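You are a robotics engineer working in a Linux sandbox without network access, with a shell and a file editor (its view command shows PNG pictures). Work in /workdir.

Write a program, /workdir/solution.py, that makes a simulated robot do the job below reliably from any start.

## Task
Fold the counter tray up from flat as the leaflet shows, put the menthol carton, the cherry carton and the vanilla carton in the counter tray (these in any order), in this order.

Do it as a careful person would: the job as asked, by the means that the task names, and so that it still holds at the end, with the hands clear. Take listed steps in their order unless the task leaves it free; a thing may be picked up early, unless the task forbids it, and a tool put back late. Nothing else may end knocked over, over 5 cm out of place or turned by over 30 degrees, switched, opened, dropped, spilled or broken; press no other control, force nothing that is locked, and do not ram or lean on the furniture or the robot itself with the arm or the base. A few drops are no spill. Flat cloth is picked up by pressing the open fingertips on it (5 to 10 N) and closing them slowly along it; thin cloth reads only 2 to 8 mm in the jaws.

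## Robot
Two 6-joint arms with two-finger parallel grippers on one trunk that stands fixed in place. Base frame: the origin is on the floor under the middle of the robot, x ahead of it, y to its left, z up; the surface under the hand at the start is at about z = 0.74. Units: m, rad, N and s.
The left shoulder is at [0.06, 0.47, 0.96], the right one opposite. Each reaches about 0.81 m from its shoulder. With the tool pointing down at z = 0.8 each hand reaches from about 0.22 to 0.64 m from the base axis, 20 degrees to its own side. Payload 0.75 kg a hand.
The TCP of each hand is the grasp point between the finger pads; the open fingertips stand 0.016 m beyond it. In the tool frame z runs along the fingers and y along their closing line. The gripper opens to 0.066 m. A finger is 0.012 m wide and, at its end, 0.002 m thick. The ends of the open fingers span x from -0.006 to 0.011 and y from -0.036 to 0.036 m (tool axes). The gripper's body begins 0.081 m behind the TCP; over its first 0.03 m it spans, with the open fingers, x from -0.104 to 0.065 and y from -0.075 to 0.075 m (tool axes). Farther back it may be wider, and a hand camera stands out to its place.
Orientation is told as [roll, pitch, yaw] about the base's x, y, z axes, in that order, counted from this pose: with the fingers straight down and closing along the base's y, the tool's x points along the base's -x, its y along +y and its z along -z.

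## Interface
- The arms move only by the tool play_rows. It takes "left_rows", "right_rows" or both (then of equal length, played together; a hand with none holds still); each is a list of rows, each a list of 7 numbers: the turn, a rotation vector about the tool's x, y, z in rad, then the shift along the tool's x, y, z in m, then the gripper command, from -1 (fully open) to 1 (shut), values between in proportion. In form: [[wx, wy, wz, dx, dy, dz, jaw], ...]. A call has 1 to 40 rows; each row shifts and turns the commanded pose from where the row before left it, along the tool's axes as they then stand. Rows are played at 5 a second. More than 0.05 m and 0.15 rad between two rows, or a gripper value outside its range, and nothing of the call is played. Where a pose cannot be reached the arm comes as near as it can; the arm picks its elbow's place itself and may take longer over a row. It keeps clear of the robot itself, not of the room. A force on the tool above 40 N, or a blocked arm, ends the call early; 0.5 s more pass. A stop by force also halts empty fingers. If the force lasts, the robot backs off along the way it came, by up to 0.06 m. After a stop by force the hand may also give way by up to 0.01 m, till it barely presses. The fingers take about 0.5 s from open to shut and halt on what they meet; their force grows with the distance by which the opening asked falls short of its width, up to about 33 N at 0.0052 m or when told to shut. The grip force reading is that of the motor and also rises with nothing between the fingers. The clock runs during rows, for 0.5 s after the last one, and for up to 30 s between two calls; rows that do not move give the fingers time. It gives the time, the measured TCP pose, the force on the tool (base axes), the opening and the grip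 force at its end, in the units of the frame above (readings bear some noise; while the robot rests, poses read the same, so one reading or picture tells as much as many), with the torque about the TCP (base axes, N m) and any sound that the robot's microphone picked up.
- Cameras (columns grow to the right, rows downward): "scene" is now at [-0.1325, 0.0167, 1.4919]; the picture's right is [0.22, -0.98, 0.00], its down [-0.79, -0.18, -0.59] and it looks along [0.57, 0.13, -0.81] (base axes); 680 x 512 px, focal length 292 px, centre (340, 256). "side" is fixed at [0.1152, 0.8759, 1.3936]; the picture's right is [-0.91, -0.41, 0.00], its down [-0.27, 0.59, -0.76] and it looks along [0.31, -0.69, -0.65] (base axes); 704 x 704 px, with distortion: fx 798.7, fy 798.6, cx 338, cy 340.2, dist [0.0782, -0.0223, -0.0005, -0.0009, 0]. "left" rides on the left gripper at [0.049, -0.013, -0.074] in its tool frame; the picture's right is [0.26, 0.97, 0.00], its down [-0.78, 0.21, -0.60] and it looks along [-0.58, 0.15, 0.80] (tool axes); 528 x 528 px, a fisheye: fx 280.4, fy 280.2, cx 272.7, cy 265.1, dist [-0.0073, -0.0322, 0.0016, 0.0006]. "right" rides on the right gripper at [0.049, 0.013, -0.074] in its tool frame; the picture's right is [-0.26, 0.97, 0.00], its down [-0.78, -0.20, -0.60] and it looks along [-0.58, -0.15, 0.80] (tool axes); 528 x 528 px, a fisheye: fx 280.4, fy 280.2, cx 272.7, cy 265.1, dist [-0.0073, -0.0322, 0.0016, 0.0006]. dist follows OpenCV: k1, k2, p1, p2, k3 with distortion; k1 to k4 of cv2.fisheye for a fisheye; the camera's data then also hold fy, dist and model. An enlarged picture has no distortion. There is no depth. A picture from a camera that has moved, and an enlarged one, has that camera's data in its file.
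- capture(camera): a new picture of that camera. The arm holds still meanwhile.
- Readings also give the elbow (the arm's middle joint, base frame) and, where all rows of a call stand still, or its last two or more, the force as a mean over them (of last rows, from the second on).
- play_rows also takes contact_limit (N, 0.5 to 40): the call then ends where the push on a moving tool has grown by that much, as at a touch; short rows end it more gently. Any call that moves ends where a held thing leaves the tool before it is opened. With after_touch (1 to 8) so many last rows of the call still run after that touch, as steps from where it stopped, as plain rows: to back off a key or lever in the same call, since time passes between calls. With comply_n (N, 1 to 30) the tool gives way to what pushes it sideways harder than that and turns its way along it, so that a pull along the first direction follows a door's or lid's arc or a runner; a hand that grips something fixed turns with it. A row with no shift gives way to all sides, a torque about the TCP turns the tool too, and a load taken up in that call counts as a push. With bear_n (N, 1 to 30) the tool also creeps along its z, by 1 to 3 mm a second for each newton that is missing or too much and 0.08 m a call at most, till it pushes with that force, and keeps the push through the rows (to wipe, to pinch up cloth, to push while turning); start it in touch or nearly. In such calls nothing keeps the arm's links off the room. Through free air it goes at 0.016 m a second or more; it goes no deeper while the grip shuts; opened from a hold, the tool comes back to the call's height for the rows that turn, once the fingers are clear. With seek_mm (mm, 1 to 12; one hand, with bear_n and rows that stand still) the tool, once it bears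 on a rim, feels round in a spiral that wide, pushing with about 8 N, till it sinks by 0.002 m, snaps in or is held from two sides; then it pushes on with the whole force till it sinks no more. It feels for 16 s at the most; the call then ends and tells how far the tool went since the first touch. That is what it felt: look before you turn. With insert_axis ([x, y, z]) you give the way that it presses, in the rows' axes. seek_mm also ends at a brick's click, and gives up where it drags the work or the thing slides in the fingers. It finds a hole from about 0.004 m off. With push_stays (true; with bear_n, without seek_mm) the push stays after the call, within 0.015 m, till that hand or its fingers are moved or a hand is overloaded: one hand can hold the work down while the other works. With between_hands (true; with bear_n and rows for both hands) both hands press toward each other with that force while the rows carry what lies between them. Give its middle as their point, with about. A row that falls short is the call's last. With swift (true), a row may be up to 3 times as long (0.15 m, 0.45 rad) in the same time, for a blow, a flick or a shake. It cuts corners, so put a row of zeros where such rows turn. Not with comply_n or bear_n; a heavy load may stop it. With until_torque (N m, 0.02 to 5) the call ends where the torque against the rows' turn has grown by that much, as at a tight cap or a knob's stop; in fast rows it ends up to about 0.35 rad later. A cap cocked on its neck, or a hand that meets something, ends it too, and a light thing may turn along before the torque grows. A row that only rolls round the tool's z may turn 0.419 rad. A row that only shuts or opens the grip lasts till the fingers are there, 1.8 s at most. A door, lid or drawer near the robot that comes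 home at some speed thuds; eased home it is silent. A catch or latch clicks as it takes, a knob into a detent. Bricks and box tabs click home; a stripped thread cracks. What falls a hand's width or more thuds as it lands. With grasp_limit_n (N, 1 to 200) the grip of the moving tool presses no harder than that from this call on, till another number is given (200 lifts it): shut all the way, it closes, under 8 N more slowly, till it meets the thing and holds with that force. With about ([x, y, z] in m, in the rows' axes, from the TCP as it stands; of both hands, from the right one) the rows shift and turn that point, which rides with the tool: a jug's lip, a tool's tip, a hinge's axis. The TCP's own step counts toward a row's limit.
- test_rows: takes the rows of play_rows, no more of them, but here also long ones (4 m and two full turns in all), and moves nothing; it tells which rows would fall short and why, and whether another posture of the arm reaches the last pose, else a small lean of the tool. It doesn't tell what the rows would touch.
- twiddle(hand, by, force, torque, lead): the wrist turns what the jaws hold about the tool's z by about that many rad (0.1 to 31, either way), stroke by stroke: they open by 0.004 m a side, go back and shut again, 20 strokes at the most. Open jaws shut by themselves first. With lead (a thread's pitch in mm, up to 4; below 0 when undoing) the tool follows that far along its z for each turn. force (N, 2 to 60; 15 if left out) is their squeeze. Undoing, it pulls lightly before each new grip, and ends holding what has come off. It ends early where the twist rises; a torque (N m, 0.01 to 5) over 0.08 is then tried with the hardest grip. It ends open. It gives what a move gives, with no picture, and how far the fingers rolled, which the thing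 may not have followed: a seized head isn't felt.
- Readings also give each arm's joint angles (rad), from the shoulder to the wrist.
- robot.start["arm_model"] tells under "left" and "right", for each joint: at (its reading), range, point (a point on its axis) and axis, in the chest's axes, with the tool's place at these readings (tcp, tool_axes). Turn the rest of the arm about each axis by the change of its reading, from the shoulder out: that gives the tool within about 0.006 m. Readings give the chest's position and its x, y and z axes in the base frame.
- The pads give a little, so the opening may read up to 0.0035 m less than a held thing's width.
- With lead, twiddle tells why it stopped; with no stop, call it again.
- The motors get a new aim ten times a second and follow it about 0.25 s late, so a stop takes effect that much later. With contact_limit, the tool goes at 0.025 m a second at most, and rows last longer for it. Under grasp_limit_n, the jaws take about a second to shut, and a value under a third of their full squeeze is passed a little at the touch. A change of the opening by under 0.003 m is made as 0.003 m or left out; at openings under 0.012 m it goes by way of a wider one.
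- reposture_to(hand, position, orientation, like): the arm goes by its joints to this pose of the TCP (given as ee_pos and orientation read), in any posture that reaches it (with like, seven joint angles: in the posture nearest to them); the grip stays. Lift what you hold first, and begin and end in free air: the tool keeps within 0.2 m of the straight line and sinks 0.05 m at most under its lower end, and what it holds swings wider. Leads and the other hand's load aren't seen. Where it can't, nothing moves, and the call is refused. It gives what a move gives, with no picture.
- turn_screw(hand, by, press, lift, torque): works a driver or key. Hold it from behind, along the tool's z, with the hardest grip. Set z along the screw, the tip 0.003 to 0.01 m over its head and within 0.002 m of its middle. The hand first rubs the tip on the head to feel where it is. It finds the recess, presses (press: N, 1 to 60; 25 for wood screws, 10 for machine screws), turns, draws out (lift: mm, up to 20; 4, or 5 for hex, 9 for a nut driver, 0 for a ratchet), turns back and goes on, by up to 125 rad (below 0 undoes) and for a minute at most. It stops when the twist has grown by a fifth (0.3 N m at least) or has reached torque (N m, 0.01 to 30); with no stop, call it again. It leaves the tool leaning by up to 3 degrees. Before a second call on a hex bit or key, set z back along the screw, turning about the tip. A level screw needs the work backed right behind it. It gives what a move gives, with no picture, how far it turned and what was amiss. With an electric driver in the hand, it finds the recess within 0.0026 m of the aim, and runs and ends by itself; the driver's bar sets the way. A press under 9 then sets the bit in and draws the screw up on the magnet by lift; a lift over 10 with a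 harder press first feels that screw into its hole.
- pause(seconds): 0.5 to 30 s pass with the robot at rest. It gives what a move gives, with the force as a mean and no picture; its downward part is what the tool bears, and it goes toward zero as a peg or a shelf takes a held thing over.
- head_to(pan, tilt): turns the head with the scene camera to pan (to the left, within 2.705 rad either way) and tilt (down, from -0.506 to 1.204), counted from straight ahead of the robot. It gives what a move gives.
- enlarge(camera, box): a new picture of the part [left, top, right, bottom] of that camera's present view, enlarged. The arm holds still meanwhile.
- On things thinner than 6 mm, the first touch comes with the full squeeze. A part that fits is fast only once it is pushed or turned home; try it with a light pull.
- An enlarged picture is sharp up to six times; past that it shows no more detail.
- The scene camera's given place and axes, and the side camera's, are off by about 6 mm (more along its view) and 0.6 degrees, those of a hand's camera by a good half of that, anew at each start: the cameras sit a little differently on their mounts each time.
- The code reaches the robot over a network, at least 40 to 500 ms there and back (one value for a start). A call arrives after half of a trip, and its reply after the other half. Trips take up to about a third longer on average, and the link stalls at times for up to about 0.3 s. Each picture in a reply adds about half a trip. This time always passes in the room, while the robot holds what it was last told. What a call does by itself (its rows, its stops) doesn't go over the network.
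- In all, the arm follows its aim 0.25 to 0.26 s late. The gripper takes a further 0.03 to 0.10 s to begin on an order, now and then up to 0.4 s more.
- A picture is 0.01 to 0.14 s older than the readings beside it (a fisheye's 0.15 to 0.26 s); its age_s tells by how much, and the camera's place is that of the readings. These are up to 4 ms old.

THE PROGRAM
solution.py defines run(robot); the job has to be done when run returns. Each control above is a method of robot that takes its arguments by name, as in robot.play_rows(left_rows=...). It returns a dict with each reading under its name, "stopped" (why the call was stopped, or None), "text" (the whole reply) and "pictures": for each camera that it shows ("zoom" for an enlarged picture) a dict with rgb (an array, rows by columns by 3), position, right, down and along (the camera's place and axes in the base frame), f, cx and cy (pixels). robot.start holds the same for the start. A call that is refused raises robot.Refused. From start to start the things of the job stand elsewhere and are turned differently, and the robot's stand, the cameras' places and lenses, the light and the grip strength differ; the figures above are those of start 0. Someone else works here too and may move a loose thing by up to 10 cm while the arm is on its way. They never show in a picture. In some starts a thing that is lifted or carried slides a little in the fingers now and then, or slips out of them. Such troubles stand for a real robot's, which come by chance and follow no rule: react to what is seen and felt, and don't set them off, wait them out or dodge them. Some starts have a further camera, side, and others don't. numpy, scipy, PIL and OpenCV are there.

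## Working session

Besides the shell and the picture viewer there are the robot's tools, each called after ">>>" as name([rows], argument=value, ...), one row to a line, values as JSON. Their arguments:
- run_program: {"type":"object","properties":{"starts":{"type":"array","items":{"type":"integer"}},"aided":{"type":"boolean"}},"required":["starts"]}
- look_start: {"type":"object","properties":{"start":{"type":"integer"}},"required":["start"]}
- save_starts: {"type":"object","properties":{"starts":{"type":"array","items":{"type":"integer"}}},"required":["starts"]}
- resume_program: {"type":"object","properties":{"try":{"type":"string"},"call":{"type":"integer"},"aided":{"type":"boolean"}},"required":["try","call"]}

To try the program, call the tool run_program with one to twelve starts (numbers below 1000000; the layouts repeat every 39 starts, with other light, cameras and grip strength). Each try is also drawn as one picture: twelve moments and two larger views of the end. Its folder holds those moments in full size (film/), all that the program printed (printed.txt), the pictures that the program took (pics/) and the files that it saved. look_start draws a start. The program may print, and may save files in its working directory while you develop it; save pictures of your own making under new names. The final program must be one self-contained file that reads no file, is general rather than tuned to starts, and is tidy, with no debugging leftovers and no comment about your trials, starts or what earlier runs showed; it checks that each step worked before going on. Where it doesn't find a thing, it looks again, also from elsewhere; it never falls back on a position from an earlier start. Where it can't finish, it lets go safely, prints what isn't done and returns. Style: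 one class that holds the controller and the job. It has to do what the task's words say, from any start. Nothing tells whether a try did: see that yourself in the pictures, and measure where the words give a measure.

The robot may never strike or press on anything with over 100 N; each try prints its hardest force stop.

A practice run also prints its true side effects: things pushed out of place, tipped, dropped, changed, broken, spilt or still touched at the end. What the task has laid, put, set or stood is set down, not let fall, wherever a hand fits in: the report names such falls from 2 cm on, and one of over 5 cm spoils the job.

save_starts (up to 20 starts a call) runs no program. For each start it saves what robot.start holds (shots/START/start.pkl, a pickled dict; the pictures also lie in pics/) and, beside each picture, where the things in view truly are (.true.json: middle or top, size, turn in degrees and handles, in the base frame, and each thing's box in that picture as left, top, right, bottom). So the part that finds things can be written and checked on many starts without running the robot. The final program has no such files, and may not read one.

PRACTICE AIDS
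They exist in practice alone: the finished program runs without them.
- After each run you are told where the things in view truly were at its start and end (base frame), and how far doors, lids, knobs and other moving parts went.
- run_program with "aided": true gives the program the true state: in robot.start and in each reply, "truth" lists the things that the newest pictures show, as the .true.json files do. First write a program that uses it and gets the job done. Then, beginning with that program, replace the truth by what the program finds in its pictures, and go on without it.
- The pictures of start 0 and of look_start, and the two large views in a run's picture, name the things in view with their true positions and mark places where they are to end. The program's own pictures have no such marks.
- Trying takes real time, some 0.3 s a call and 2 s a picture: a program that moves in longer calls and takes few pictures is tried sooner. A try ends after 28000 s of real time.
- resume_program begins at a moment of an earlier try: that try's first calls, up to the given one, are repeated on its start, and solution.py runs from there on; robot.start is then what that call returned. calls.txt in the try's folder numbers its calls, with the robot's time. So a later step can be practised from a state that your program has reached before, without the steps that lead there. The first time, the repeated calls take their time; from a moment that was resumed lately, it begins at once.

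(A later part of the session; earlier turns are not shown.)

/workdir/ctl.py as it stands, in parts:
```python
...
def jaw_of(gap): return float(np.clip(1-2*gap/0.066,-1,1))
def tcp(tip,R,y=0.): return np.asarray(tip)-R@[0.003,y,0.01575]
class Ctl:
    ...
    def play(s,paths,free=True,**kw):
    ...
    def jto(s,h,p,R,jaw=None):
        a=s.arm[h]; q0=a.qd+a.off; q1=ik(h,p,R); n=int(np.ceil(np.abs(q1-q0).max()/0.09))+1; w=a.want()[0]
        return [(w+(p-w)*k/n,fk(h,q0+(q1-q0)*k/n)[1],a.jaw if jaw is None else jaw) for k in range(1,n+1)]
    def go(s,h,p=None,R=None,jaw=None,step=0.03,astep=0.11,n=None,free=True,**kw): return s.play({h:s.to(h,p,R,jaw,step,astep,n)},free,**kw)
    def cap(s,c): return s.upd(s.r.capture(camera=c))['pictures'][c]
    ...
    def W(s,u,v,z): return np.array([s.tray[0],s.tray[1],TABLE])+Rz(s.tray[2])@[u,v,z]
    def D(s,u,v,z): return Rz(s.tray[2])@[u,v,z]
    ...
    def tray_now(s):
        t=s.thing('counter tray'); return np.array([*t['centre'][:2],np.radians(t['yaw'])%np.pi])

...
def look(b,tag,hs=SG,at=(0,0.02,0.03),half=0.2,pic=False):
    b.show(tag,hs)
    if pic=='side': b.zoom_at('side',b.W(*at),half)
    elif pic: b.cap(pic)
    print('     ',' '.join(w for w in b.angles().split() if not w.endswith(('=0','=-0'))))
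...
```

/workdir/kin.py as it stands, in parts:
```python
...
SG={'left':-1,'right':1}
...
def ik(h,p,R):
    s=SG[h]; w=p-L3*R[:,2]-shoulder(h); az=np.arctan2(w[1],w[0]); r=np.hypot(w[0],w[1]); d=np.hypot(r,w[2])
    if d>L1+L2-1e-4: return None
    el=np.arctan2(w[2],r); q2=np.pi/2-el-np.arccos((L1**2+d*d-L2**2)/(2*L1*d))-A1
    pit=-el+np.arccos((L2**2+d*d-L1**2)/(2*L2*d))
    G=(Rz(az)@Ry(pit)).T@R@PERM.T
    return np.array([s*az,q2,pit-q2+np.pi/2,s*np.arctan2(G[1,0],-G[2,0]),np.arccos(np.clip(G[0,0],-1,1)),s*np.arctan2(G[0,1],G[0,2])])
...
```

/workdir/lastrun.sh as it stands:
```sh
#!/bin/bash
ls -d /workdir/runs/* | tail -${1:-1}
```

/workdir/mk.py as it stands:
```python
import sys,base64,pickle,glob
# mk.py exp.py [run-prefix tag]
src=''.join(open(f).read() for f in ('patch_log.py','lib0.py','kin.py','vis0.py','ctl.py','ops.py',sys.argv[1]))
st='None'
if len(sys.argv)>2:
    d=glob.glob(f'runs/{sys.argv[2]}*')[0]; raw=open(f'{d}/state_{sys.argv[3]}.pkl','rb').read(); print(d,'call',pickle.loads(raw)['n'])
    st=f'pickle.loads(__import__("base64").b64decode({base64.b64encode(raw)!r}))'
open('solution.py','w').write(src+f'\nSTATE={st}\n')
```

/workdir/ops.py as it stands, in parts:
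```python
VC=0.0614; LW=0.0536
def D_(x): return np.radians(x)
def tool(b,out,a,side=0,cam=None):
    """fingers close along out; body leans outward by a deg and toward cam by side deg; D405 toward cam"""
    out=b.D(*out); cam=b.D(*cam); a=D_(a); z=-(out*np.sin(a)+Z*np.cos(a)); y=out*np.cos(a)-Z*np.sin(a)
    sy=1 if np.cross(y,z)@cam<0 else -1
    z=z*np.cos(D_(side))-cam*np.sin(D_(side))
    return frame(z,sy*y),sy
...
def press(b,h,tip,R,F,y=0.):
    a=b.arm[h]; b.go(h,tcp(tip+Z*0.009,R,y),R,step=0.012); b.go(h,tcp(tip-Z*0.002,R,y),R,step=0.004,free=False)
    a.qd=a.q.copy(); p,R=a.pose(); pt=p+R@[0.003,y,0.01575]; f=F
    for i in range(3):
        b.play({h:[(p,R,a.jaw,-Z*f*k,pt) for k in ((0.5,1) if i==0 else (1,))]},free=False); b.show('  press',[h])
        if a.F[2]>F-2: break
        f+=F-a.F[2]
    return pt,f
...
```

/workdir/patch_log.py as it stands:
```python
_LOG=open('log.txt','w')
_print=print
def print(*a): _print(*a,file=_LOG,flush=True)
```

```bash
cd /workdir; tail -n +132 ctl.py | head -40; echo ------; sed -n 1,50p ops.py; echo; echo -----; cat e32.py; cat e31.py; cat vis0.py; cat off.py t1.py
```

```text
    def show(s,tag,hs=SG):
        o=f'{tag} t={s.last["t"]}'
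        for h in hs:
            a=s.arm[h]; p,R=a.pose(); c,C=a.want(); tip=s.loc(p+R@[0.003,0,0.01575])*1e3
            o+=f' | {h[0]} tip={np.round(tip,1)} e={np.round((p-c)*1000,1)} a={np.degrees(np.linalg.norm(logR(R@C.T))):.1f} F={a.F} g={a.gap*1e3:.1f} {a.grip}'
        print(o)
    def W(s,u,v,z): return np.array([s.tray[0],s.tray[1],TABLE])+Rz(s.tray[2])@[u,v,z]
    def D(s,u,v,z): return Rz(s.tray[2])@[u,v,z]
    def loc(s,p): return Rz(s.tray[2]).T@(p-s.W(0,0,0))
    def view(s,h):
        pic=s.cap(h); a=s.arm[h]; c,Rc=a.cam(); T=Rz(s.tray[2])
        c2,R2,n,med,sd=fit_flat(pic,s.loc(c),T.T@Rc); print('view',h,n,round(med,2),np.round((c2-s.loc(c))*1e3,1))
        if n>90: s.views.append((h,a.q.copy(),c2,R2))
    def solve(s):
        def f(x):
            o=[]; T=Rz(x[26]); C=np.array([x[24],x[25],TABLE])
            for h,q,c,Rc in s.views:
                k=12*(h=='right'); p,R=s.arm[h].cam(q,x[k:k+6],x[k+6:k+12]); o+=[*(T.T@(p-C)-c)/0.001,*logR(T.T@R@Rc.T)/0.004]
            for k,h in zip((0,12),SG): o+=[*x[k:k+6]/np.array([.015,.015,.015,.04,.04,.04]),*s.mfit[h][1]@(x[k+6:k+12]-s.mfit[h][0])]
            return np.r_[o,(x[24:]-s.tray)/0.02]
        r=least_squares(f,np.r_[np.concatenate([np.r_[a.off,a.mx] for a in s.arm.values()]),s.tray]); x=r.x
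        for k,a in zip((0,12),s.arm.values()): a.off=x[k:k+6]; a.mx=x[k+6:k+12]; print('off',np.round(np.degrees(a.off),2),np.round(a.mx*1e3,1))
        s.tray=x[24:]; print('tray',s.tray,'res',np.round(r.fun[:6*len(s.views)].reshape(-1,6).std(0),2))
    def calibrate(s):
        t=s.thing('counter tray'); s.tray=np.array([*t['centre'][:2],np.radians(t['yaw'])%np.pi])
        for u,v,z,yaw,tilt in ((0.15,0,0.13,0,0.1),(0.14,0.03,0.09,0.8,0.3),(0.15,-0.03,0.1,1.6,0.1),(0.15,0.03,0.1,-0.5,0.3)):
            s.play({h:s.jto(h,s.W(-SG[h]*u,v,z),Rx(SG[h]*tilt)@Rz(SG[h]*yaw)@R0) for h in SG}); s.show('cal')
            for h in SG: s.view(h)
            s.solve()
    def touch(s,h,z,n=0,step=0.001):
        """lower until the hand stops following"""
        a=s.arm[h]; p=a.want()[0]; F0=a.F[2]
        for i in range(15):
            s.go(h,p-Z*step*(i+1),free=False); s.show('  touch',[h])
            if a.F[2]-F0>z: return
    def press(s,h,tip,R,F,y=0.,jaw=None):
        a=s.arm[h]; s.go(h,tcp(tip+Z*0.008,R,y),R,jaw,step=0.012)
        s.go(h,tcp(tip-Z*0.003,R,y),R,step=0.004,free=False); s.show('  touch',[h])
        a.qd=a.q.copy(); p,R=a.pose(); pt=p+R@[0.003,y,0.01575]
        s.play({h:[(p,R,a.jaw,-Z*F*k,pt) for k in (0.5,1)]},free=False); s.show('  press',[h])
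------
VC=0.0614; LW=0.0536
def D_(x): return np.radians(x)
def tool(b,out,a,side=0,cam=None):
    """fingers close along out; body leans outward by a deg and toward cam by side deg; D405 toward cam"""
    out=b.D(*out); cam=b.D(*cam); a=D_(a); z=-(out*np.sin(a)+Z*np.cos(a)); y=out*np.cos(a)-Z*np.sin(a)
    sy=1 if np.cross(y,z)@cam<0 else -1
    z=z*np.cos(D_(side))-cam*np.sin(D_(side))
    return frame(z,sy*y),sy
def jaws(b,h,val,n=1,**kw):
    b.arm[h].jaw=val; return b.upd(b.r.play_rows(**{h+'_rows':[[0,0,0,0,0,0,float(val)]]*n},**kw))
def press(b,h,tip,R,F,y=0.):
    a=b.arm[h]; b.go(h,tcp(tip+Z*0.009,R,y),R,step=0.012); b.go(h,tcp(tip-Z*0.002,R,y),R,step=0.004,free=False)
    a.qd=a.q.copy(); p,R=a.pose(); pt=p+R@[0.003,y,0.01575]; f=F
    for i in range(3):
        b.play({h:[(p,R,a.jaw,-Z*f*k,pt) for k in ((0.5,1) if i==0 else (1,))]},free=False); b.show('  press',[h])
        if a.F[2]>F-2: break
        f+=F-a.F[2]
    return pt,f
def wall(b,sv,h1,h2):
    s1,s2=-SG[h1],-SG[h2]; u1,u2=s1*0.065,s2*0.085; out=(0,sv,0); A=b.arm[h1]; B=b.arm[h2]
    R1,y1=tool(b,out,-2.3,0,(s1,0,0)); a2=16; sd=8; R2,y2=tool(b,out,a2,sd,(s2,0,0)); g=0.04
    def P(v,z,g=g): return (tcp(b.W(u2,sv*v,z),R2,y2*g/2),R2,jaw_of(g))
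    tip=b.W(u1,sv*0.053,0.003)
    b.play({h1:b.jto(h1,tcp(tip+Z*0.06,R1,-y1*.033),R1,-1),h2:b.jto(h2,*P(0.124,0.06))})
    b.play({h2:b.to(h2,P(0.124,0.018)[0],step=0.012)})
    pt,f=press(b,h1,tip,R1,24,-y1*.033)
    jaws(b,h1,1,2,grasp_limit_n=9); look(b,'closed')
    g1=A.gap; p,R=A.pose(); A.qd=A.q.copy(); piv=p+R@[0.003,-y1*g1/2,0.01575]
    b.play({h1:[(tcp(piv,R,-y1*g1/2),R,1,-Z*f,piv) for R in [tool(b,out,x,0,(s1,0,0))[0] for x in np.linspace(-2.3,-17,7)[1:]]]},free=False); look(b,'tilted',pic='side')
    b.mark(f'tilt{sv}'); b.tray=b.tray_now()
    b.play({h2:[P(0.123,0.012),P(0.121,0.008),P(0.115,0.008),P(0.110,0.008)]},free=False,grasp_limit_n=200); look(b,'under')
    jaws(b,h1,jaw_of(min(0.066,g1+0.004)),2,grasp_limit_n=200); look(b,'let go')
    r=0.047; p=8
    for x in (20,35,50):
        b.play({h2:[P(VC+r*np.cos(D_(y)),0.003+r*np.sin(D_(y))) for y in np.linspace(p,x,4)[1:]]},free=False); p=x; look(b,f'lift {x}')
    b.mark(f'lift{sv}')
    def C(a,rho=0.02,g=0,F=0):
        R=tool(b,out,a,sd,(s2,0,0))[0]; t=b.W(u2,sv*(VC+rho*np.sin(D_(a))),0.003+rho*np.cos(D_(a))); return (tcp(t,R),R,jaw_of(g),-Z*F,t)
    p0=B.want()[0]; p1=C(a2)[0]
    b.play({h2:[(p0+(p1-p0)*k,R2,jaw_of(g*(1-0.5*k))) for k in (.25,.5,.75,1)]+[C(a2,g=0.012),C(a2),C(a2)]},free=False); look(b,'fork',pic='side')
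    b.play({h1:b.to(h1,A.want()[0]+Z*0.09,step=0.02)+[(b.W(s1*0.2,0,0.14),R1,-1)]}); look(b,'holder off'); b.mark(f'fork{sv}')
    p=a2
    for x in (0,-15,-30,-42):
        b.play({h2:[C(y,F=6) for y in np.linspace(p,x,4)[1:]]},free=False); p=x; look(b,f'over {x}',[h2],pic='side' if x==-42 else 0)
    b.play({h2:[C(y) for y in np.linspace(p,15,10)[1:]]+[C(15,g=0.025)]*2+[C(15,r_,0.025) for r_ in (.04,.06,.08,.1)]},free=False); look(b,'done',[h2],pic='side')
    b.tray=b.tray_now(); b.mark(f'wall{sv}')
def local(b,h,apply=True):
    a=b.arm[h]
    if not hasattr(a,'off0'): a.off0=a.off.copy()
    pic=b.cap(h); c,Rc=a.cam(off=a.off0); T=Rz(b.tray[2]); dbg=[]

-----
def job(b):
    holdears(b,'right',-1,61,du=0.0095); b.mark('held'); off(b,'left',0.13); look(b,'off'); b.mark('held2')
    roll(b,'left',1); off(b,'right'); look(b,'end',pic='side'); b.mark('end1')
def job(b):
    b.cap('side'); b.tray=b.tray_now(); park(b,'left'); H=holdfloor(b,'right',-0.04); R=tool(b,(1,0,0),20,0,(0,-1,0))[0]
    ear(b,'left',1,1,67,R); ear(b,'left',1,-1,67,R); b.mark('ears'); b.cap('side'); b.tray=b.tray_now()
    flaplift(b,'left',1,H,'right'); b.mark('flap')
import cv2
from scipy import ndimage as ndi
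def cam_of(pic):
    return np.array(pic['position'],float), Rot.from_matrix(np.column_stack([pic['right'],pic['down'],pic['along']])).as_matrix()
def proj(pic,X):
    """camera-frame points to pixels"""
    f=pic['f']; fy=pic.get('fy',f); m=pic.get('model')
    if m=='fisheye':
        r=np.hypot(X[:,0],X[:,1])+1e-12; th=np.arctan2(r,X[:,2]); k=pic['dist']; t2=th*th
        s=th*(1+t2*(k[0]+t2*(k[1]+t2*(k[2]+t2*k[3]))))/r
        x,y=X[:,0]*s,X[:,1]*s
    else:
        x,y=X[:,0]/X[:,2],X[:,1]/X[:,2]
        if m=='radial':
            k=pic['dist']; r2=x*x+y*y; s=1+k[0]*r2+k[1]*r2*r2+k[4]*r2**3
            x,y=x*s+2*k[2]*x*y+k[3]*(r2+2*x*x),y*s+k[2]*(r2+2*y*y)+2*k[3]*x*y
    return np.column_stack([pic['cx']+f*x,pic['cy']+fy*y])
QUAD=np.array([(0,115),(112.45,115),(112.45,113),(144,111),(168.9,97.3),(168.9,68.3),(168.9,59.3),(226,56.3),(226,0)])/1000
SLOT=np.array([(106.2,19.8),(106.2,45.4),(110.8,45.4),(110.8,19.8),(106.2,19.8)])/1000
def outline(step=0.004):
    P=[];N=[]
    for poly,sg in ((QUAD,1),(SLOT,-1)):
        for a,b in zip(poly[:-1],poly[1:]):
            L=np.linalg.norm(b-a); n=int(L/step)
            d=(b-a)/L
            for k in range(n):
                p=a+(b-a)*(k+0.5)/n
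                if p[0]>0.225 and 0.018<p[1]<0.047: continue
                for su in(1,-1):
                    for sv in(1,-1):
                        P.append([su*p[0],sv*p[1],0.003]); N.append([-su*d[1]*sg,sv*d[0]*sg,0])
    return np.array(P),np.array(N)
def samp(im,uv): return ndi.map_coordinates(im,[uv[...,1],uv[...,0]],order=1,mode='constant',cval=np.nan)
def fit_flat(pic,c,Rc,ranges=(30,20,12,8,5,4,3,3),dbg=None):
    """camera pose (c,Rc) in the tray frame"""
    rgb=pic['rgb'].astype('f4'); T=cv2.GaussianBlur(rgb[...,1]-rgb[...,0],(0,0),0.8); L=cv2.GaussianBlur(rgb.mean(2),(0,0),0.8)
    P,N=outline()
    lvl=np.percentile(T[T>15],50) if (T>15).sum()>100 else 30; tab=np.percentile(L,80)
    for rg in ranges:
        X=(P-c)@Rc; uv=proj(pic,X); tn=np.cross(N,[0,0,1]); t=proj(pic,(P+tn*1e-3-c)@Rc)-uv; t/=np.linalg.norm(t,axis=1)[:,None]
        n=np.column_stack([t[:,1],-t[:,0]]); n*=np.sign(((proj(pic,(P+N*1e-3-c)@Rc)-uv)*n).sum(1))[:,None]
        s=np.arange(-rg-4,rg+4.1,0.5); S=uv[:,None]+s[None,:,None]*n[:,None]
        a=samp(T,S); l=samp(L,S)
        g=np.nan_to_num(a[:,6:-10]-a[:,10:-6]); ok=(a[:,:-16]>0.5*lvl)&(np.maximum(l[:,16:],l[:,13:-3])>0.6*tab)
        g=g*ok; ss=s[8:-8]
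        k=np.argmax(g*(1-0.3*np.abs(ss)/rg),1); i=np.arange(len(k)); good=(g[i,k]>0.35*lvl)&(k>0)&(k<len(ss)-1)&(X[:,2]>0.25*np.linalg.norm(X,axis=1))
        km=np.clip(k,2,len(ss)-3); ww=np.stack([g[i,km+d] for d in range(-2,3)],1); ww=np.maximum(ww-0.6*ww.max(1,keepdims=True),0)+1e-9
        off=ss[km]+0.5*(ww*np.arange(-2,3)).sum(1)/ww.sum(1)
        tgt=uv+off[:,None]*n
        for it in range(3):
            res=lambda d:((proj(pic,(P[good]-c-d[:3])@(rv(d[3:])@Rc))-tgt[good])*n[good]).sum(1)
            r=res(np.zeros(6)); J=np.column_stack([(res(np.eye(6)[j]*1e-5)-r)/1e-5 for j in range(6)])
            sc=max(0.5,rg/5); w=1/(1+(r/sc)**2)
            H=J.T@(J*w[:,None])/sc**2+np.diag([1/0.01**2]*3+[1/0.05**2]*3)
            d=-np.linalg.solve(H,J.T@(w*r)/sc**2); c=c+d[:3]; Rc=rv(d[3:])@Rc
    if dbg is not None:
        im=pic['rgb'][...,::-1].copy()
        for p,g_ in zip(proj(pic,(P-c)@Rc),good): cv2.circle(im,tuple(np.round(p).astype(int).tolist()),1,(0,0,255) if g_ else (255,0,0),-1)
        dbg.append(im)
    return c,Rc,int((np.abs(r)<1.2).sum()),float(np.median(np.abs(r))),np.sqrt(np.diag(np.linalg.inv(H)))
for f in ('lib0.py','kin.py','vis0.py','ctl.py','ops.py'): exec(open(f).read())
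class B(Ctl):
    def __init__(s,tray): s.tray=np.array(tray)
exec(open('off.py').read())
b=B([0.384,0.013,np.radians(88)])
out=(0,1,0); inw=(1,0,0)
dirv=lambda x:b.D(0,np.cos(D_(x)),np.sin(D_(x)))
for u in (0.03,-0.06):
  for s in (0,15,30,40):
    for psi,chi in ((45,50),(0,75),(0,100),(0,135)):
        R=tool(b,out,90-chi,-s,inw)[0]; t=b.W(u,-VC,0.003)+dirv(psi)*2*VC+dirv(chi)*0.017
        print(u,s,psi,chi,ik('right',tcp(t,R),R))
```

View /workdir/start0/pics/000_side.png

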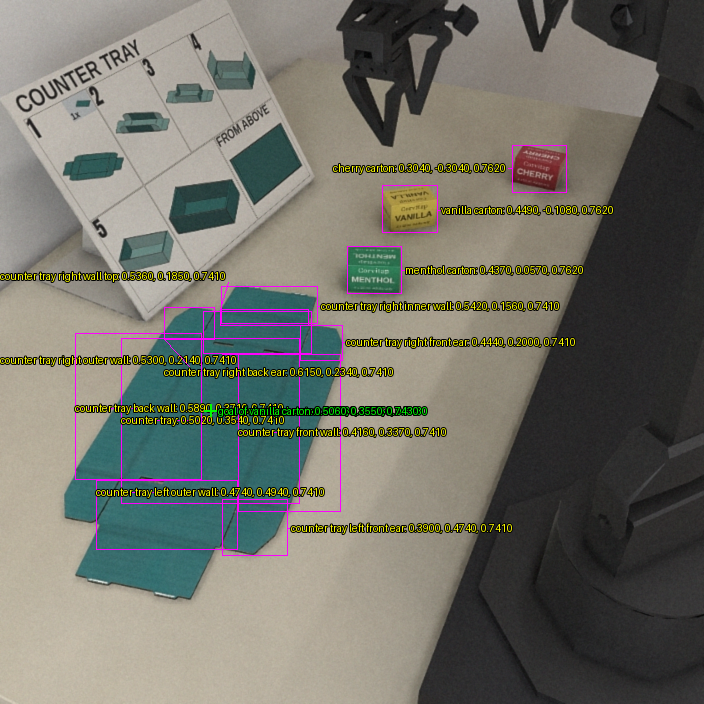

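```bash
cd /workdir; grep -n "def look" -A8 *.py | head -30; grep -n "tray_now\|def run" -A4 ctl.py | head -40; python3 -c "
import json;d=json.load(open('shots/33/pics/000_scene.true.json'));print(json.dumps(d)[:2500])"; ls runs | tail -5
```

```text
ctl.py:180:def look(b,tag,hs=SG,at=(0,0.02,0.03),half=0.2,pic=False):
ctl.py-181-    b.show(tag,hs)
ctl.py-182-    if pic=='side': b.zoom_at('side',b.W(*at),half)
ctl.py-183-    elif pic: b.cap(pic)
ctl.py-184-    print('     ',' '.join(w for w in b.angles().split() if not w.endswith(('=0','=-0'))))
ctl.py-185-def lean(b,du,dv,y):
ctl.py-186-    return frame(-b.D(np.tan(np.radians(du)),np.tan(np.radians(dv)),1),b.D(*y))
ctl.py-187-def tipzoom(b,h,y,half=40):
ctl.py-188-    a=b.arm[h]; pic=b.pics[h]; c,Rc=a.mount; uv=proj(pic,((np.array([[0.003,y,0.01575]])-c-a.mx[:3])@(rv(a.mx[3:])@Rc)))[0]
--
e11.py:14:    def look(tag):
e11.py-15-        b.show(tag); b.cap('right'); b.zoom_at('side',b.W(0,0.03,0.02),0.18); print('     ',b.angles())
e11.py-16-    look('down')
e11.py-17-    b.go('right',jaw=1,n=5,free=False,grasp_limit_n=3); look('closed')
e11.py-18-    p0=b.arm['right'].want()[0]
e11.py-19-    for a in (5,10,20,30,40,50):
e11.py-20-        a=np.radians(a); b.go('right',p0+b.D(0,0.0536*(np.cos(a)-1),0.0536*np.sin(a)),step=0.002,free=False); look(f'arc {np.degrees(a):.0f}')
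e11.py-21-    b.go('right',jaw=-1,n=4,free=False); look('open')
e11.py-22-    b.upd(robot.pause(seconds=3)); look('wait')
--
e12.py:11:    def look(tag):
e12.py-12-        b.show(tag,[h]); b.zoom_at('side',b.W(u,0.08,0.01),0.08); print('     ',b.angles())
e12.py-13-    look('down'); b.mark('down')
e12.py-14-    b.go(h,jaw=1,n=3,free=False,grasp_limit_n=12); look('closed')
e12.py-15-    g=a.gap; p,R=a.want(); piv=p+R@[0.003,-g/2,0.01575]; t0=2.3
e12.py-16-    for t in (-2,-5,-8,-12,-18,-25,-32):
e12.py-17-        b.play({h:[(tcp(piv,ori(x),-g/2),ori(x),1) for x in np.linspace(t0,t,4)[1:]]},free=False); t0=t; look(f'arc {t}')
e12.py-18-        if a.gap<0.045: break
e12.py-19-    b.go(h,jaw=-1,n=4,free=False); look('open')
--
173:    def tray_now(s):
174-        t=s.thing('counter tray'); return np.array([*t['centre'][:2],np.radians(t['yaw'])%np.pi])
175-
176:def run(robot):
177-    try: job(Ctl(robot,STATE))
178-    except Stop as e: print('STOP',e)
179-
180-def look(b,tag,hs=SG,at=(0,0.02,0.03),half=0.2,pic=False):
{"time_s": 0.0, "things": [{"name": "counter tray", "centre": [0.383, 0.014, 0.741], "size": [0.231, 0.123, 0.003], "yaw": 88.0, "tilt": 0, "foot_top_z": [0.74, 0.743], "box": [281, 283, 359, 320]}, {"name": "menthol carton", "centre": [0.546, 0.413, 0.762], "size": [0.07, 0.044, 0.044], "yaw": -117.0, "tilt": 0, "foot_top_z": [0.74, 0.784], "box": [183, 254, 213, 278]}, {"name": "counter tray inside", "top": [0.379, 0.014, 0.743], "size": [0.187, 0.096], "yaw": 88.0}, {"name": "cherry carton", "centre": [0.604, -0.29, 0.762], "size": [0.07, 0.044, 0.044], "yaw": 134.0, "tilt": 0, "foot_top_z": [0.74, 0.784], "box": [389, 228, 411, 252]}, {"name": "vanilla carton", "centre": [0.396, -0.309, 0.762], "size": [0.07, 0.044, 0.044], "yaw": -142.0, "tilt": 0, "foot_top_z":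 [0.74, 0.784], "box": [407, 271, 436, 300]}, {"name": "counter tray right wall top", "centre": [0.388, 0.186, 0.741], "moves": "turns", "axis": [1.0, -0.03, 0.0], "pivot": [0.388, 0.183, 0.741], "now": 0.0, "shut_open": [90.0, 0.0], "box": [260, 288, 267, 321]}, {"name": "counter tray right outer wall", "centre": [0.387, 0.156, 0.741], "moves": "turns", "axis": [1.0, -0.03, 0.0], "pivot": [0.386, 0.13, 0.741], "now": 0.0, "shut_open": [90.0, 0.0], "box": [262, 286, 284, 322]}, {"name": "counter tray right inner wall", "centre": [0.389, 0.216, 0.741], "handles": [[0.389, 0.234, 0.741]], "moves": "turns", "axis": [1.0, -0.03, 0.0], "pivot": [0.388, 0.189, 0.741], "now": 0.0, "shut_open": [90.0, 0.0], "box": [243, 288, 265, 321]}, {"name": "counter tray right back ear", "centre": [0.3, 0.156, 0.741], "handles": [[0.305, 0.178, 0.741]], "moves": "turns", "axis": [1.0, -0.03, 0.0], "pivot": [0.298, 0.129, 0.741], "now": 0.0, "shut_open": [90.0, 0.0], "box": [261, 321, 282, 336]}, {"name": "counter tray right front ear", "centre": [0.474, 0.151, 0.741], "handles": [[0.47, 0.174, 0.741]], "moves": "turns", "axis": [1.0, -0.03, 0.0], "pivot": [0.475, 0.124, 0.741], "now": 0.0, "shut_open": [90.0, 0.0], "box": [267, 274, 285, 287]}, {"name": "counter tray back wall", "centre": [0.295, 0.016, 0.741], "moves": "turns", "axis": [0.03, 1.0, 0.0], "pivot": [0.322, 0.015, 0.741], "now": 0.0, "shut_open": [90.0, 0.0], "box": [280, 316, 360, 337]}, {"name": "counter tray front wall", "centre": [0.472, 0.012, 0.741], "moves": "turns", "axis": [-0.03, -1.0, 0.0], "pivot": [0.445, 0.012, 0.741], "now": 0.0, "shut_open": [90.0, 0.0], "box": [285, 270, 354, 286]}, {"name": "counter tray left inner wall", "centre": 
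046_start33
047_start33
048_start33
049_start33
050_start33
```

```bash
cd /workdir; cat > e33.py <<'E'
def job(b):
    b.cap('side'); b.tray=b.tray_now(); h='left'; a=b.arm[h]; u=0.03; out=(0,-1,0); inw=(SG[h],0,0)
    T=lambda th:tool(b,out,-th,0,inw)[0]; c=b.W(u,-VC,0.0015)
    def fold(th,F=0,jaw=1,r=0.014): t=c+r*(Z*np.cos(D_(th))+b.D(0,1,0)*np.sin(D_(th))); return (tcp(t,T(th)),T(th),jaw,-Z*F,t)
    j=jaw_of(0.03)
    b.play({h:b.jto(h,*fold(-24,0,j,0.09)[:3])}); b.play({h:[fold(-24,0,j,r) for r in (.07,.055,.04,.03,.02,.014)]}); look(b,'in',[h])
    b.play({h:[fold(-24)]*4},free=False); look(b,'closed',[h])
    for top,F in ((39,7),(39,7),(39,7),(50,12),(60,16),(68,20)):
        b.play({h:[fold(x,F*np.interp(x,[-24,20],[0.3,1])) for x in np.linspace(-20,top,12)[1:]]},free=False); look(b,f'over {top}',[h],pic='side' if top>55 else 0)
        b.play({h:[fold(x,2) for x in np.linspace(top,-20,12)[1:]]+[fold(-20,0,j)]*3},free=False); look(b,'open',[h])
        b.play({h:[fold(-20)]*3},free=False)
E
python3 mk.py e33.py 047 far
```

```text
runs/047_start33 call 90
```

>>> resume_program(try="047_start33", call=90, aided=true)

```text
start 33: the program crashed; ended at 122 s after 1 calls; force stops 0; side effects: none; picture: runs/051_start33/film.png
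truly, at the start (base frame, m): counter tray middle [0.383, 0.014, 0.741], turned 88.0 degrees; menthol carton middle [0.546, 0.413, 0.762], turned -117.0 degrees; counter tray inside top [0.379, 0.014, 0.743], turned 88.0 degrees; cherry carton middle [0.604, -0.29, 0.762], turned 134.0 degrees; vanilla carton middle [0.396, -0.309, 0.762], turned -142.0 degrees; counter tray right wall top middle [0.388, 0.186, 0.741], turned to 0.0 degrees (shut 90.0, open 0.0); counter tray right outer wall middle [0.387, 0.156, 0.741], turned to 0.0 degrees (shut 90.0, open 0.0); counter tray right inner wall middle [0.389, 0.216, 0.741], turned to 0.0 degrees (shut 90.0, open 0.0); counter tray right back ear middle [0.3, 0.156, 0.741], turned to 0.0 degrees (shut 90.0, open 0.0); counter tray right front ear middle [0.474, 0.151, 0.741], turned to 0.0 degrees (shut 90.0, open 0.0); counter tray back wall middle [0.295, 0.016, 0.741], turned to 0.0 degrees (shut 90.0, open 0.0); counter tray front wall middle [0.472, 0.012, 0.741], turned to 0.0 degrees (shut 90.0, open 0.0); counter tray left inner wall middle [0.378, -0.188, 0.741], turned to 0.0 degrees (shut 90.0, open 0.0); counter tray left wall top middle [0.379, -0.158, 0.741], turned to 0.0 degrees (shut 90.0, open 0.0); counter tray left outer wall middle [0.38, -0.129, 0.741], turned to 0.0 degrees (shut 90.0, open 0.0); counter tray left back ear middle [0.293, -0.123, 0.741], turned to 0.0 degrees (shut 90.0, open 0.0)
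truly, at the end (base frame, m): counter tray middle [0.383, 0.011, 0.741], turned 88.0 degrees; menthol carton middle [0.546, 0.413, 0.762], turned -117.0 degrees; counter tray inside top [0.379, 0.011, 0.743], turned 88.0 degrees; cherry carton middle [0.604, -0.29, 0.762], turned 134.0 degrees; vanilla carton middle [0.396, -0.309, 0.762], turned -142.0 degrees; counter tray front wall middle [0.456, 0.008, 0.766], turned to 64.3 degrees (shut 90.0, open 0.0); counter tray right front ear middle [0.461, 0.148, 0.764], turned to 0.1 degrees (shut 90.0, open 0.0); counter tray right outer wall middle [0.389, 0.154, 0.742], turned to 0.5 degrees (shut 90.0, open 0.0); counter tray right wall top middle [0.39, 0.183, 0.742], turned to -0.1 degrees (shut 90.0, open 0.0); counter tray back wall middle [0.311, 0.014, 0.766], turned to 65.8 degrees (shut 90.0, open 0.0); counter tray right back ear middle [0.317, 0.153, 0.765], turned to -0.1 degrees (shut 90.0, open 0.0); counter tray right inner wall middle [0.391, 0.213, 0.742], turned to -0.0 degrees (shut 90.0, open 0.0); counter tray left front ear middle [0.45, -0.131, 0.764], turned to 0.1 degrees (shut 90.0, open 0.0); counter tray left inner wall middle [0.376, -0.19, 0.742], turned to -0.0 degrees (shut 90.0, open 0.0); counter tray left outer wall middle [0.378, -0.131, 0.742], turned to 0.1 degrees (shut 90.0, open 0.0); counter tray left wall top middle [0.377, -0.161, 0.742], turned to -0.0 degrees (shut 90.0, open 0.0)
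truly, parts that move: counter tray right wall top turns from 90 (shut) to 0 (open) degrees: 0 at the start, -0.1 to 0 on the way, -0.1 at the end; counter tray right outer wall turns from 90 (shut) to 0 (open) degrees: 0 at the start, 0 to 0.5 on the way, 0.5 at the end; counter tray right inner wall turns from 90 (shut) to 0 (open) degrees: 0 at the start, 0 to 0 on the way, -0 at the end; counter tray right back ear turns from 90 (shut) to 0 (open) degrees: 0 at the start, -0.1 to 0 on the way, -0.1 at the end; counter tray right front ear turns from 90 (shut) to 0 (open) degrees: 0 at the start, 0 to 0.1 on the way, 0.1 at the end; counter tray back wall turns from 90 (shut) to 0 (open) degrees: 0 at the start, 0 to 65.8 on the way, 65.8 at the end; counter tray front wall turns from 90 (shut) to 0 (open) degrees: 0 at the start, 0 to 64.3 on the way, 64.3 at the end; counter tray left inner wall turns from 90 (shut) to 0 (open) degrees: 0 at the start, 0 to 0 on the way, -0 at the end
Traceback (most recent call last):
  File "solution.py", line 324, in run
    try: job(Ctl(robot,STATE))
         ~~~^^^^^^^^^^^^^^^^^^
  File "solution.py", line 577, in job
    b.play({h:b.jto(h,*fold(-24,0,j,0.09)[:3])}); b.play({h:[fold(-24,0,j,r) for r in (.07,.055,.04,.03,.02,.014)]}); look(b,'in',[h])
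              ~~~~~^^^^^^^^^^^^^^^^^^^^^^^^^^^
  File "solution.py", line 273, in jto
    a=s.arm[h]; q0=a.qd+a.off; q1=ik(h,p,R); n=int(np.ceil(np.abs(q1-q0).max()/0.09))+1; w=a.want()[0]
                                                                  ~~^~~
TypeError: unsupported operand type(s) for -: 'NoneType' and 'float'
```

```bash
cd /workdir; cat $(./lastrun.sh)/log.txt | cut -c1-220
```

```text
(no output)
```

```bash
cd /workdir; cat > e33.py <<'E'
def job(b):
    b.cap('side'); b.tray=b.tray_now(); h='left'; a=b.arm[h]; u=0.06; out=(0,-1,0); inw=(SG[h],0,0)
    T=lambda th:tool(b,out,-th,0,inw)[0]; c=b.W(u,-VC,0.0015)
    def fold(th,F=0,jaw=1,r=0.014): t=c+r*(Z*np.cos(D_(th))+b.D(0,1,0)*np.sin(D_(th))); return (tcp(t,T(th)),T(th),jaw,-Z*F,t)
    j=jaw_of(0.06)
    b.play({h:b.jto(h,*fold(0,0,j,0.08)[:3])}); b.play({h:[fold(0,0,j,r) for r in (.07,.055,.04,.03,.02,.014)]}); look(b,'in',[h])
    b.play({h:[fold(0,2,jaw_of(g)) for g in (.05,.04,.03,.02,.01,0,0,0)]},free=False); look(b,'closed',[h])
    for top,F in ((39,7),(39,7),(39,7),(50,12),(60,16),(68,20)):
        b.play({h:[fold(x,F*np.interp(x,[0,20],[0.3,1])) for x in np.linspace(0,top,10)[1:]]},free=False); look(b,f'over {top}',[h],pic='side' if top>55 else 0)
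        b.play({h:[fold(x,2) for x in np.linspace(top,0,10)[1:]]+[fold(0,0,j)]*3},free=False); look(b,'open',[h])
        b.play({h:[fold(0,2,jaw_of(g)) for g in (.04,.03,.02,.01,0,0,0)]},free=False)
E
python3 mk.py e33.py 047 far
```

```text
runs/047_start33 call 90
```

>>> resume_program(try="047_start33", call=90, aided=true)

```text
start 33: the program ran to its end; ended at 181 s after 21 calls; force stops 1, the hardest at 42 N; side effects: ct tray front is still touched; ct tray back is still touched; picture: runs/052_start33/film.png
truly, at the start (base frame, m): counter tray middle [0.383, 0.014, 0.741], turned 88.0 degrees; menthol carton middle [0.546, 0.413, 0.762], turned -117.0 degrees; counter tray inside top [0.379, 0.014, 0.743], turned 88.0 degrees; cherry carton middle [0.604, -0.29, 0.762], turned 134.0 degrees; vanilla carton middle [0.396, -0.309, 0.762], turned -142.0 degrees; counter tray right wall top middle [0.388, 0.186, 0.741], turned to 0.0 degrees (shut 90.0, open 0.0); counter tray right outer wall middle [0.387, 0.156, 0.741], turned to 0.0 degrees (shut 90.0, open 0.0); counter tray right inner wall middle [0.389, 0.216, 0.741], turned to 0.0 degrees (shut 90.0, open 0.0); counter tray right back ear middle [0.3, 0.156, 0.741], turned to 0.0 degrees (shut 90.0, open 0.0); counter tray right front ear middle [0.474, 0.151, 0.741], turned to 0.0 degrees (shut 90.0, open 0.0); counter tray back wall middle [0.295, 0.016, 0.741], turned to 0.0 degrees (shut 90.0, open 0.0); counter tray front wall middle [0.472, 0.012, 0.741], turned to 0.0 degrees (shut 90.0, open 0.0); counter tray left inner wall middle [0.378, -0.188, 0.741], turned to 0.0 degrees (shut 90.0, open 0.0); counter tray left wall top middle [0.379, -0.158,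 0.741], turned to 0.0 degrees (shut 90.0, open 0.0); counter tray left outer wall middle [0.38, -0.129, 0.741], turned to 0.0 degrees (shut 90.0, open 0.0); counter tray left back ear middle [0.293, -0.123, 0.741], turned to 0.0 degrees (shut 90.0, open 0.0)
truly, at the end (base frame, m): counter tray middle [0.381, 0.009, 0.753], turned 87.0 degrees; menthol carton middle [0.546, 0.413, 0.762], turned -117.0 degrees; counter tray inside top [0.377, 0.009, 0.754], turned 87.0 degrees; cherry carton middle [0.604, -0.29, 0.762], turned 134.0 degrees; vanilla carton middle [0.396, -0.309, 0.762], turned -142.0 degrees; counter tray front wall middle [0.419, 0.007, 0.779], turned to 136.5 degrees (shut 90.0, open 0.0); counter tray right front ear middle [0.429, 0.146, 0.779], turned to -3.2 degrees (shut 90.0, open 0.0); counter tray right outer wall middle [0.389, 0.151, 0.754], turned to 2.3 degrees (shut 90.0, open 0.0); counter tray right wall top middle [0.39, 0.181, 0.755], turned to 0.0 degrees (shut 90.0, open 0.0); counter tray back wall middle [0.296, 0.014, 0.751], turned to 32.6 degrees (shut 90.0, open 0.0); counter tray right back ear middle [0.305, 0.153, 0.751], turned to -0.1 degrees (shut 90.0, open 0.0); counter tray right inner wall middle [0.392, 0.21, 0.756], turned to -0.0 degrees (shut 90.0, open 0.0); counter tray left front ear middle [0.413, -0.133, 0.779], turned to -3.0 degrees (shut 90.0, open 0.0); counter tray left outer wall middle [0.373, -0.133, 0.754], turned to 2.0 degrees (shut 90.0, open 0.0); counter tray left inner wall middle [0.369, -0.192, 0.756], turned to 0.0 degrees (shut 90.0, open 0.0); counter tray left wall top middle [0.371, -0.163, 0.755], turned to 0.0 degrees (shut 90.0, open 0.0)
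truly, parts that move: counter tray right wall top turns from 90 (shut) to 0 (open) degrees: 0 at the start, -0.1 to 0 on the way, 0 at the end; counter tray right outer wall turns from 90 (shut) to 0 (open) degrees: 0 at the start, 0 to 2.3 on the way, 2.3 at the end; counter tray right inner wall turns from 90 (shut) to 0 (open) degrees: 0 at the start, 0 to 0 on the way, -0 at the end; counter tray right back ear turns from 90 (shut) to 0 (open) degrees: 0 at the start, -0.1 to 0 on the way, -0.1 at the end; counter tray right front ear turns from 90 (shut) to 0 (open) degrees: 0 at the start, -3.2 to 0.1 on the way, -3.2 at the end; counter tray back wall turns from 90 (shut) to 0 (open) degrees: 0 at the start, 0 to 65.8 on the way, 32.6 at the end; counter tray front wall turns from 90 (shut) to 0 (open) degrees: 0 at the start, 0 to 137.1 on the way, 136.5 at the end; counter tray left inner wall turns from 90 (shut) to 0 (open) degrees: 0 at the start, 0 to 0 on the way, 0 at the end
```

```bash
cd /workdir; cat $(./lastrun.sh)/log.txt | cut -c1-220
```

```text
in t=125.6 | l tip=[ 59.7 -61.8  15.7] e=[ 0.4 -0.3  0.2] a=0.3 F=[ 2.  -1.8  2.6] g=59.9 0.1
      [0.383, 0.011, 0.741] yaw 88.0 tilt 0 bw=66 fw=64
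closed t=127.8 | l tip=[ 61.  -60.6  12.3] e=[-0.7  1.  -3.2] a=0.5 F=[-7.8  6.7  4.7] g=1.9 24.0
      [0.381, 0.012, 0.741] yaw 87.0 tilt 0 bw=66 fw=88
over 39 t=130.5 | l tip=[ 60.5 -51.3  11.2] e=[-1.1  0.5 -1.1] a=0.6 F=[ 1.3 -1.5  5.6] g=2.2 23.6
      [0.377, 0.013, 0.741] yaw 88.0 tilt 0 bw=66 fw=126
open t=133.6 | l tip=[ 58.3 -63.3  25.1] e=[ 1.7 -1.5  9.6] a=1.0 F=[-1.   1.4 -1.6] g=59.7 0.0
      [0.38, 0.013, 0.741] yaw 87.0 tilt 0 bw=66 fw=68
over 39 t=143.2 | l tip=[ 60.9 -51.7  10.8] e=[-0.7  0.8 -1.5] a=0.7 F=[1.1 0.1 5.2] g=3.8 4.6
      [0.376, 0.015, 0.741] yaw 87.0 tilt 0 bw=66 fw=121
open t=146.2 | l tip=[ 58.3 -65.   27. ] e=[ 3.3 -1.6 11.5] a=1.2 F=[-4.8  4.1 -1.1] g=60.5 0.0
      [0.378, 0.014, 0.741] yaw 87.0 tilt 0 bw=66 fw=68
over 39 t=155.8 | l tip=[ 60.3 -51.6  13.9] e=[-0.9  0.3  1.5] a=0.5 F=[ 0.7 -1.8  5.5] g=3.5 7.1
      [0.378, 0.015, 0.741] yaw 87.0 tilt 0 bw=65 fw=122
open t=158.8 | l tip=[ 58.1 -63.4  27.2] e=[ 1.7 -1.7 11.7] a=1.1 F=[-2.3  2.5 -2.6] g=59.9 0.0
      [0.379, 0.015, 0.741] yaw 87.0 tilt 0 bw=65 fw=69
over 50 t=163.9 | l tip=[ 60.5 -50.3  11.5] e=[-0.2  0.5  1.2] a=0.8 F=[ 2.2 -1.5  7.8] g=2.2 24.2
      [0.379, 0.016, 0.741] yaw 87.0 tilt 0 bw=50 fw=136 lfe=-1 rfe=-1
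open t=167.0 | l tip=[ 58.7 -63.2  26.1] e=[ 1.5 -1.1 10.6] a=1.2 F=[-3.9  3.5 -2. ] g=59.7 0.0
      [0.38, 0.015, 0.741] yaw 87.0 tilt 0 bw=52 fw=73 lfe=-1 rfe=-1 row=1
over 60 t=171.9 | l tip=[ 56.4 -50.5  25.4] e=[ 1.1 -3.5 17. ] a=0.9 F=[-4.7  7.1 29. ] g=2.7 24.1
      [0.381, 0.012, 0.749] yaw 87.0 tilt 7 bw=31 fw=137 lfe=-3 low=1 rfe=-3 row=2
open t=175.2 | l tip=[ 57.7 -64.8  29.3] e=[ 3.  -2.2 13.8] a=1.4 F=[-5.5  5.7 -1.4] g=60.2 0.1
      [0.381, 0.015, 0.741] yaw 87.0 tilt 0 bw=51 fw=77 lfe=-1 rfe=-1 row=1
   >> stopped in row 10 (left hand): the force on the tool passed its limit at 42 N (the readings are from after the stop); the commanded pose is now the measured one
STOPPED t=180.7 | l tip=[ 52.9 -51.5  33.1] e=[0. 0. 0.] a=0.0 F=[-1.3  1.9  5.7] g=2.7 24.1 | r tip=[-280.4   14.   204.6] e=[ 2.   1.  10.4] a=1.3 F=[2.6 0.7 1. ] g=24.0 0.1
[0.381, 0.009, 0.753] yaw 87.0 tilt 11 bw=32 fw=136 lfe=-3 liw=0 low=2 lwt=0 rbe=-0 rfe=-3 riw=-0 row=2 rwt=0
STOP stopped
```

```bash
cd /workdir
cat > e34.py <<'E'
def job(b):
    b.cap('side'); b.tray=b.tray_now(); h='left'; a=b.arm[h]; u=0.02; hh='right'
    Rh=tool(b,(0,1,0),5,25,(-1,0,0))[0]; R=tool(b,(0,1,0),0,25,(1,0,0))[0]
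    def P(ph,r=0.042,F=0):
        d=b.D(0,-np.cos(D_(ph)),np.sin(D_(ph))); n=b.D(0,np.sin(D_(ph)),np.cos(D_(ph))); t=b.W(u,-VC,0.0015)+d*r-n*0.003
        return (tcp(t,R),R,0.98,n*F,t)
    w=P(45,0.048); print(ik(h,*w[:2]),ik(hh,tcp(b.W(-0.03,0.03,0.003),Rh),Rh))
    b.play({h:b.jto(h,w[0]+Z*0.05+b.D(0.04,0,0),R,0.98)})
    b.play({hh:b.jto(hh,tcp(b.W(-0.03,0.03,0.09),Rh),Rh,0.98)})
    pt,f=press(b,hh,b.W(-0.03,0.03,0.003),Rh,22)
    b.go(h,w[0],step=0.015); look(b,'in',pic='side'); p=45
    for top in (90,120,135,150,60,165,60,175,60):
        b.play({h:[P(x,0.042,np.interp(x,[65,125],[0,7])*(top>p)) for x in np.linspace(p,top,int(abs(top-p)/8)+2)[1:]]},free=False); p=top; look(b,f'to {top}',[h],pic='side' if top in(150,175) else 0)
E
python3 mk.py e34.py 047 far
```

```text
runs/047_start33 call 90
```

>>> resume_program(try="047_start33", call=90, aided=true)

```text
start 33: the program ran to its end; ended at 166 s after 21 calls; force stops 0; side effects: ct tray is still touched; picture: runs/053_start33/film.png
truly, at the start (base frame, m): counter tray middle [0.383, 0.014, 0.741], turned 88.0 degrees; menthol carton middle [0.546, 0.413, 0.762], turned -117.0 degrees; counter tray inside top [0.379, 0.014, 0.743], turned 88.0 degrees; cherry carton middle [0.604, -0.29, 0.762], turned 134.0 degrees; vanilla carton middle [0.396, -0.309, 0.762], turned -142.0 degrees; counter tray right wall top middle [0.388, 0.186, 0.741], turned to 0.0 degrees (shut 90.0, open 0.0); counter tray right outer wall middle [0.387, 0.156, 0.741], turned to 0.0 degrees (shut 90.0, open 0.0); counter tray right inner wall middle [0.389, 0.216, 0.741], turned to 0.0 degrees (shut 90.0, open 0.0); counter tray right back ear middle [0.3, 0.156, 0.741], turned to 0.0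 degrees (shut 90.0, open 0.0); counter tray right front ear middle [0.474, 0.151, 0.741], turned to 0.0 degrees (shut 90.0, open 0.0); counter tray back wall middle [0.295, 0.016, 0.741], turned to 0.0 degrees (shut 90.0, open 0.0); counter tray front wall middle [0.472, 0.012, 0.741], turned to 0.0 degrees (shut 90.0, open 0.0); counter tray left inner wall middle [0.378, -0.188, 0.741], turned to 0.0 degrees (shut 90.0, open 0.0); counter tray left wall top middle [0.379, -0.158, 0.741], turned to 0.0 degrees (shut 90.0, open 0.0); counter tray left outer wall middle [0.38, -0.129, 0.741], turned to 0.0 degrees (shut 90.0, open 0.0); counter tray left back ear middle [0.293, -0.123, 0.741], turned to 0.0 degrees (shut 90.0, open 0.0)
truly, at the end (base frame, m): counter tray middle [0.383, 0.012, 0.741], turned 88.0 degrees; menthol carton middle [0.546, 0.413, 0.762], turned -117.0 degrees; counter tray inside top [0.379, 0.012, 0.743], turned 88.0 degrees; cherry carton middle [0.604, -0.29, 0.762], turned 134.0 degrees; vanilla carton middle [0.396, -0.309, 0.762], turned -142.0 degrees; counter tray front wall middle [0.447, 0.009, 0.768], turned to 83.1 degrees (shut 90.0, open 0.0); counter tray back wall middle [0.31, 0.014, 0.766], turned to 65.8 degrees (shut 90.0, open 0.0); counter tray left back ear middle [0.306, -0.125, 0.764], turned to -0.1 degrees (shut 90.0, open 0.0); counter tray left outer wall middle [0.378, -0.131, 0.742], turned to 0.1 degrees (shut 90.0, open 0.0); counter tray right front ear middle [0.457, 0.148, 0.766], turned to -9.2 degrees (shut 90.0, open 0.0); counter tray left wall top middle [0.377, -0.161, 0.742], turned to -0.0 degrees (shut 90.0, open 0.0); counter tray left front ear middle [0.447, -0.13, 0.766], turned to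 -9.2 degrees (shut 90.0, open 0.0); counter tray right outer wall middle [0.388, 0.154, 0.742], turned to 0.2 degrees (shut 90.0, open 0.0); counter tray left inner wall middle [0.375, -0.19, 0.742], turned to -0.0 degrees (shut 90.0, open 0.0); counter tray right wall top middle [0.389, 0.184, 0.742], turned to -0.1 degrees (shut 90.0, open 0.0); counter tray right back ear middle [0.316, 0.154, 0.764], turned to -0.1 degrees (shut 90.0, open 0.0)
truly, parts that move: counter tray right wall top turns from 90 (shut) to 0 (open) degrees: 0 at the start, -0.1 to 0 on the way, -0.1 at the end; counter tray right outer wall turns from 90 (shut) to 0 (open) degrees: 0 at the start, 0 to 0.5 on the way, 0.2 at the end; counter tray right inner wall turns from 90 (shut) to 0 (open) degrees: 0 at the start, 0 to 0 on the way, -0 at the end; counter tray right back ear turns from 90 (shut) to 0 (open) degrees: 0 at the start, -0.1 to 0 on the way, -0.1 at the end; counter tray right front ear turns from 90 (shut) to 0 (open) degrees: 0 at the start, -24.2 to 0.1 on the way, -9.2 at the end; counter tray back wall turns from 90 (shut) to 0 (open) degrees: 0 at the start, 0 to 65.8 on the way, 65.8 at the end; counter tray front wall turns from 90 (shut) to 0 (open) degrees: 0 at the start, 0 to 145.4 on the way, 83.1 at the end; counter tray left inner wall turns from 90 (shut) to 0 (open) degrees: 0 at the start, 0 to 0 on the way, -0 at the end
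```

```bash
cd /workdir; cat $(./lastrun.sh)/log.txt | cut -c1-220
```

```text
[0.6876 0.928  1.0696 0.437  0.9162 1.9944] [0.9226 0.7023 1.6614 0.4663 0.4087 2.1136]
  press t=138.7 | r tip=[-27.6  28.8   4.9] e=[ 0.   0.1 -0.2] a=0.2 F=[ 3.9  4.8 14.9] g=0.0 18.7
  press t=139.6 | r tip=[-27.7  28.8   4.9] e=[ 0.  -0.  -0.2] a=0.4 F=[ 6.5  6.5 19.2] g=0.0 18.7
  press t=140.4 | r tip=[-27.8  28.8   4.8] e=[ 0.  -0.2 -0.3] a=0.3 F=[ 8.2  9.1 21.1] g=0.0 19.1
in t=142.1 | l tip=[ 21.1 -97.5  34.2] e=[0.1 1.1 0.9] a=0.3 F=[-7.8  7.8  2.5] g=0.0 19.0 | r tip=[-27.9  28.9   4.8] e=[-0.1 -0.3 -0.4] a=0.4 F=[ 7.3  9.6 23.1] g=0.0 19.5
      [0.384, 0.012, 0.741] yaw 88.0 tilt 0 bw=66 fw=64
to 90 t=144.2 | l tip=[ 19.4 -64.6  41.7] e=[ 0.2 -0.6 -1.8] a=0.2 F=[11.7 -6.7 -4.2] g=0.0 19.2
      [0.384, 0.012, 0.741] yaw 88.0 tilt 0 bw=66 fw=99
to 120 t=145.7 | l tip=[ 18.3 -41.8  37.5] e=[-1.2 -1.7 -1.8] a=0.7 F=[11.8 -7.1 -0.9] g=0.0 18.9
      [0.384, 0.012, 0.741] yaw 88.0 tilt 0 bw=66 fw=126
to 135 t=146.8 | l tip=[ 18.3 -34.8  35.4] e=[ 0.8 -1.7  2.1] a=0.7 F=[11.6 -5.4 -0.3] g=0.0 18.7
      [0.384, 0.012, 0.741] yaw 88.0 tilt 0 bw=66 fw=135 lfe=-1 rfe=-1
to 150 t=147.9 | l tip=[ 17.9 -32.4  32.9] e=[ 5.6 -2.2  7.7] a=1.1 F=[ 9.7 -3.8 10.9] g=0.0 18.5
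      [0.383, 0.012, 0.741] yaw 88.0 tilt 0 bw=66 fw=140 lfe=-10 rfe=-10
to 60 t=151.2 | l tip=[ 20.2 -87.4  39.5] e=[2.2 0.2 3.1] a=0.6 F=[-8.1  7.7  4.9] g=0.0 19.3
      [0.383, 0.012, 0.741] yaw 88.0 tilt 0 bw=66 fw=74 lfe=-1 rfe=-1
to 165 t=154.7 | l tip=[ 16.7 -32.2  30. ] e=[10.  -3.3 14.5] a=2.3 F=[ 9.5 -3.5 14.8] g=0.0 18.5
      [0.383, 0.012, 0.741] yaw 88.0 tilt 0 bw=66 fw=143 lfe=-16 rfe=-16
to 60 t=158.1 | l tip=[ 20.3 -84.2  36. ] e=[-0.8  0.3 -0.3] a=0.1 F=[-8.9  7.1  2.7] g=0.0 18.6
      [0.383, 0.012, 0.741] yaw 88.0 tilt 0 bw=66 fw=80 lfe=-5 rfe=-5
to 175 t=161.8 | l tip=[ 15.5 -31.2  28.3] e=[10.7 -4.5 19.9] a=2.6 F=[ 6.2 -1.1 18.7] g=0.0 18.7
      [0.383, 0.012, 0.741] yaw 88.0 tilt 0 bw=66 fw=145 lfe=-24 rfe=-24
to 60 t=165.7 | l tip=[ 20.4 -84.   35.8] e=[-1.   0.4 -0.6] a=0.1 F=[-8.9  7.1  1.4] g=0.0 19.5
      [0.383, 0.012, 0.741] yaw 88.0 tilt 0 bw=66 fw=83 lfe=-9 rfe=-9
```

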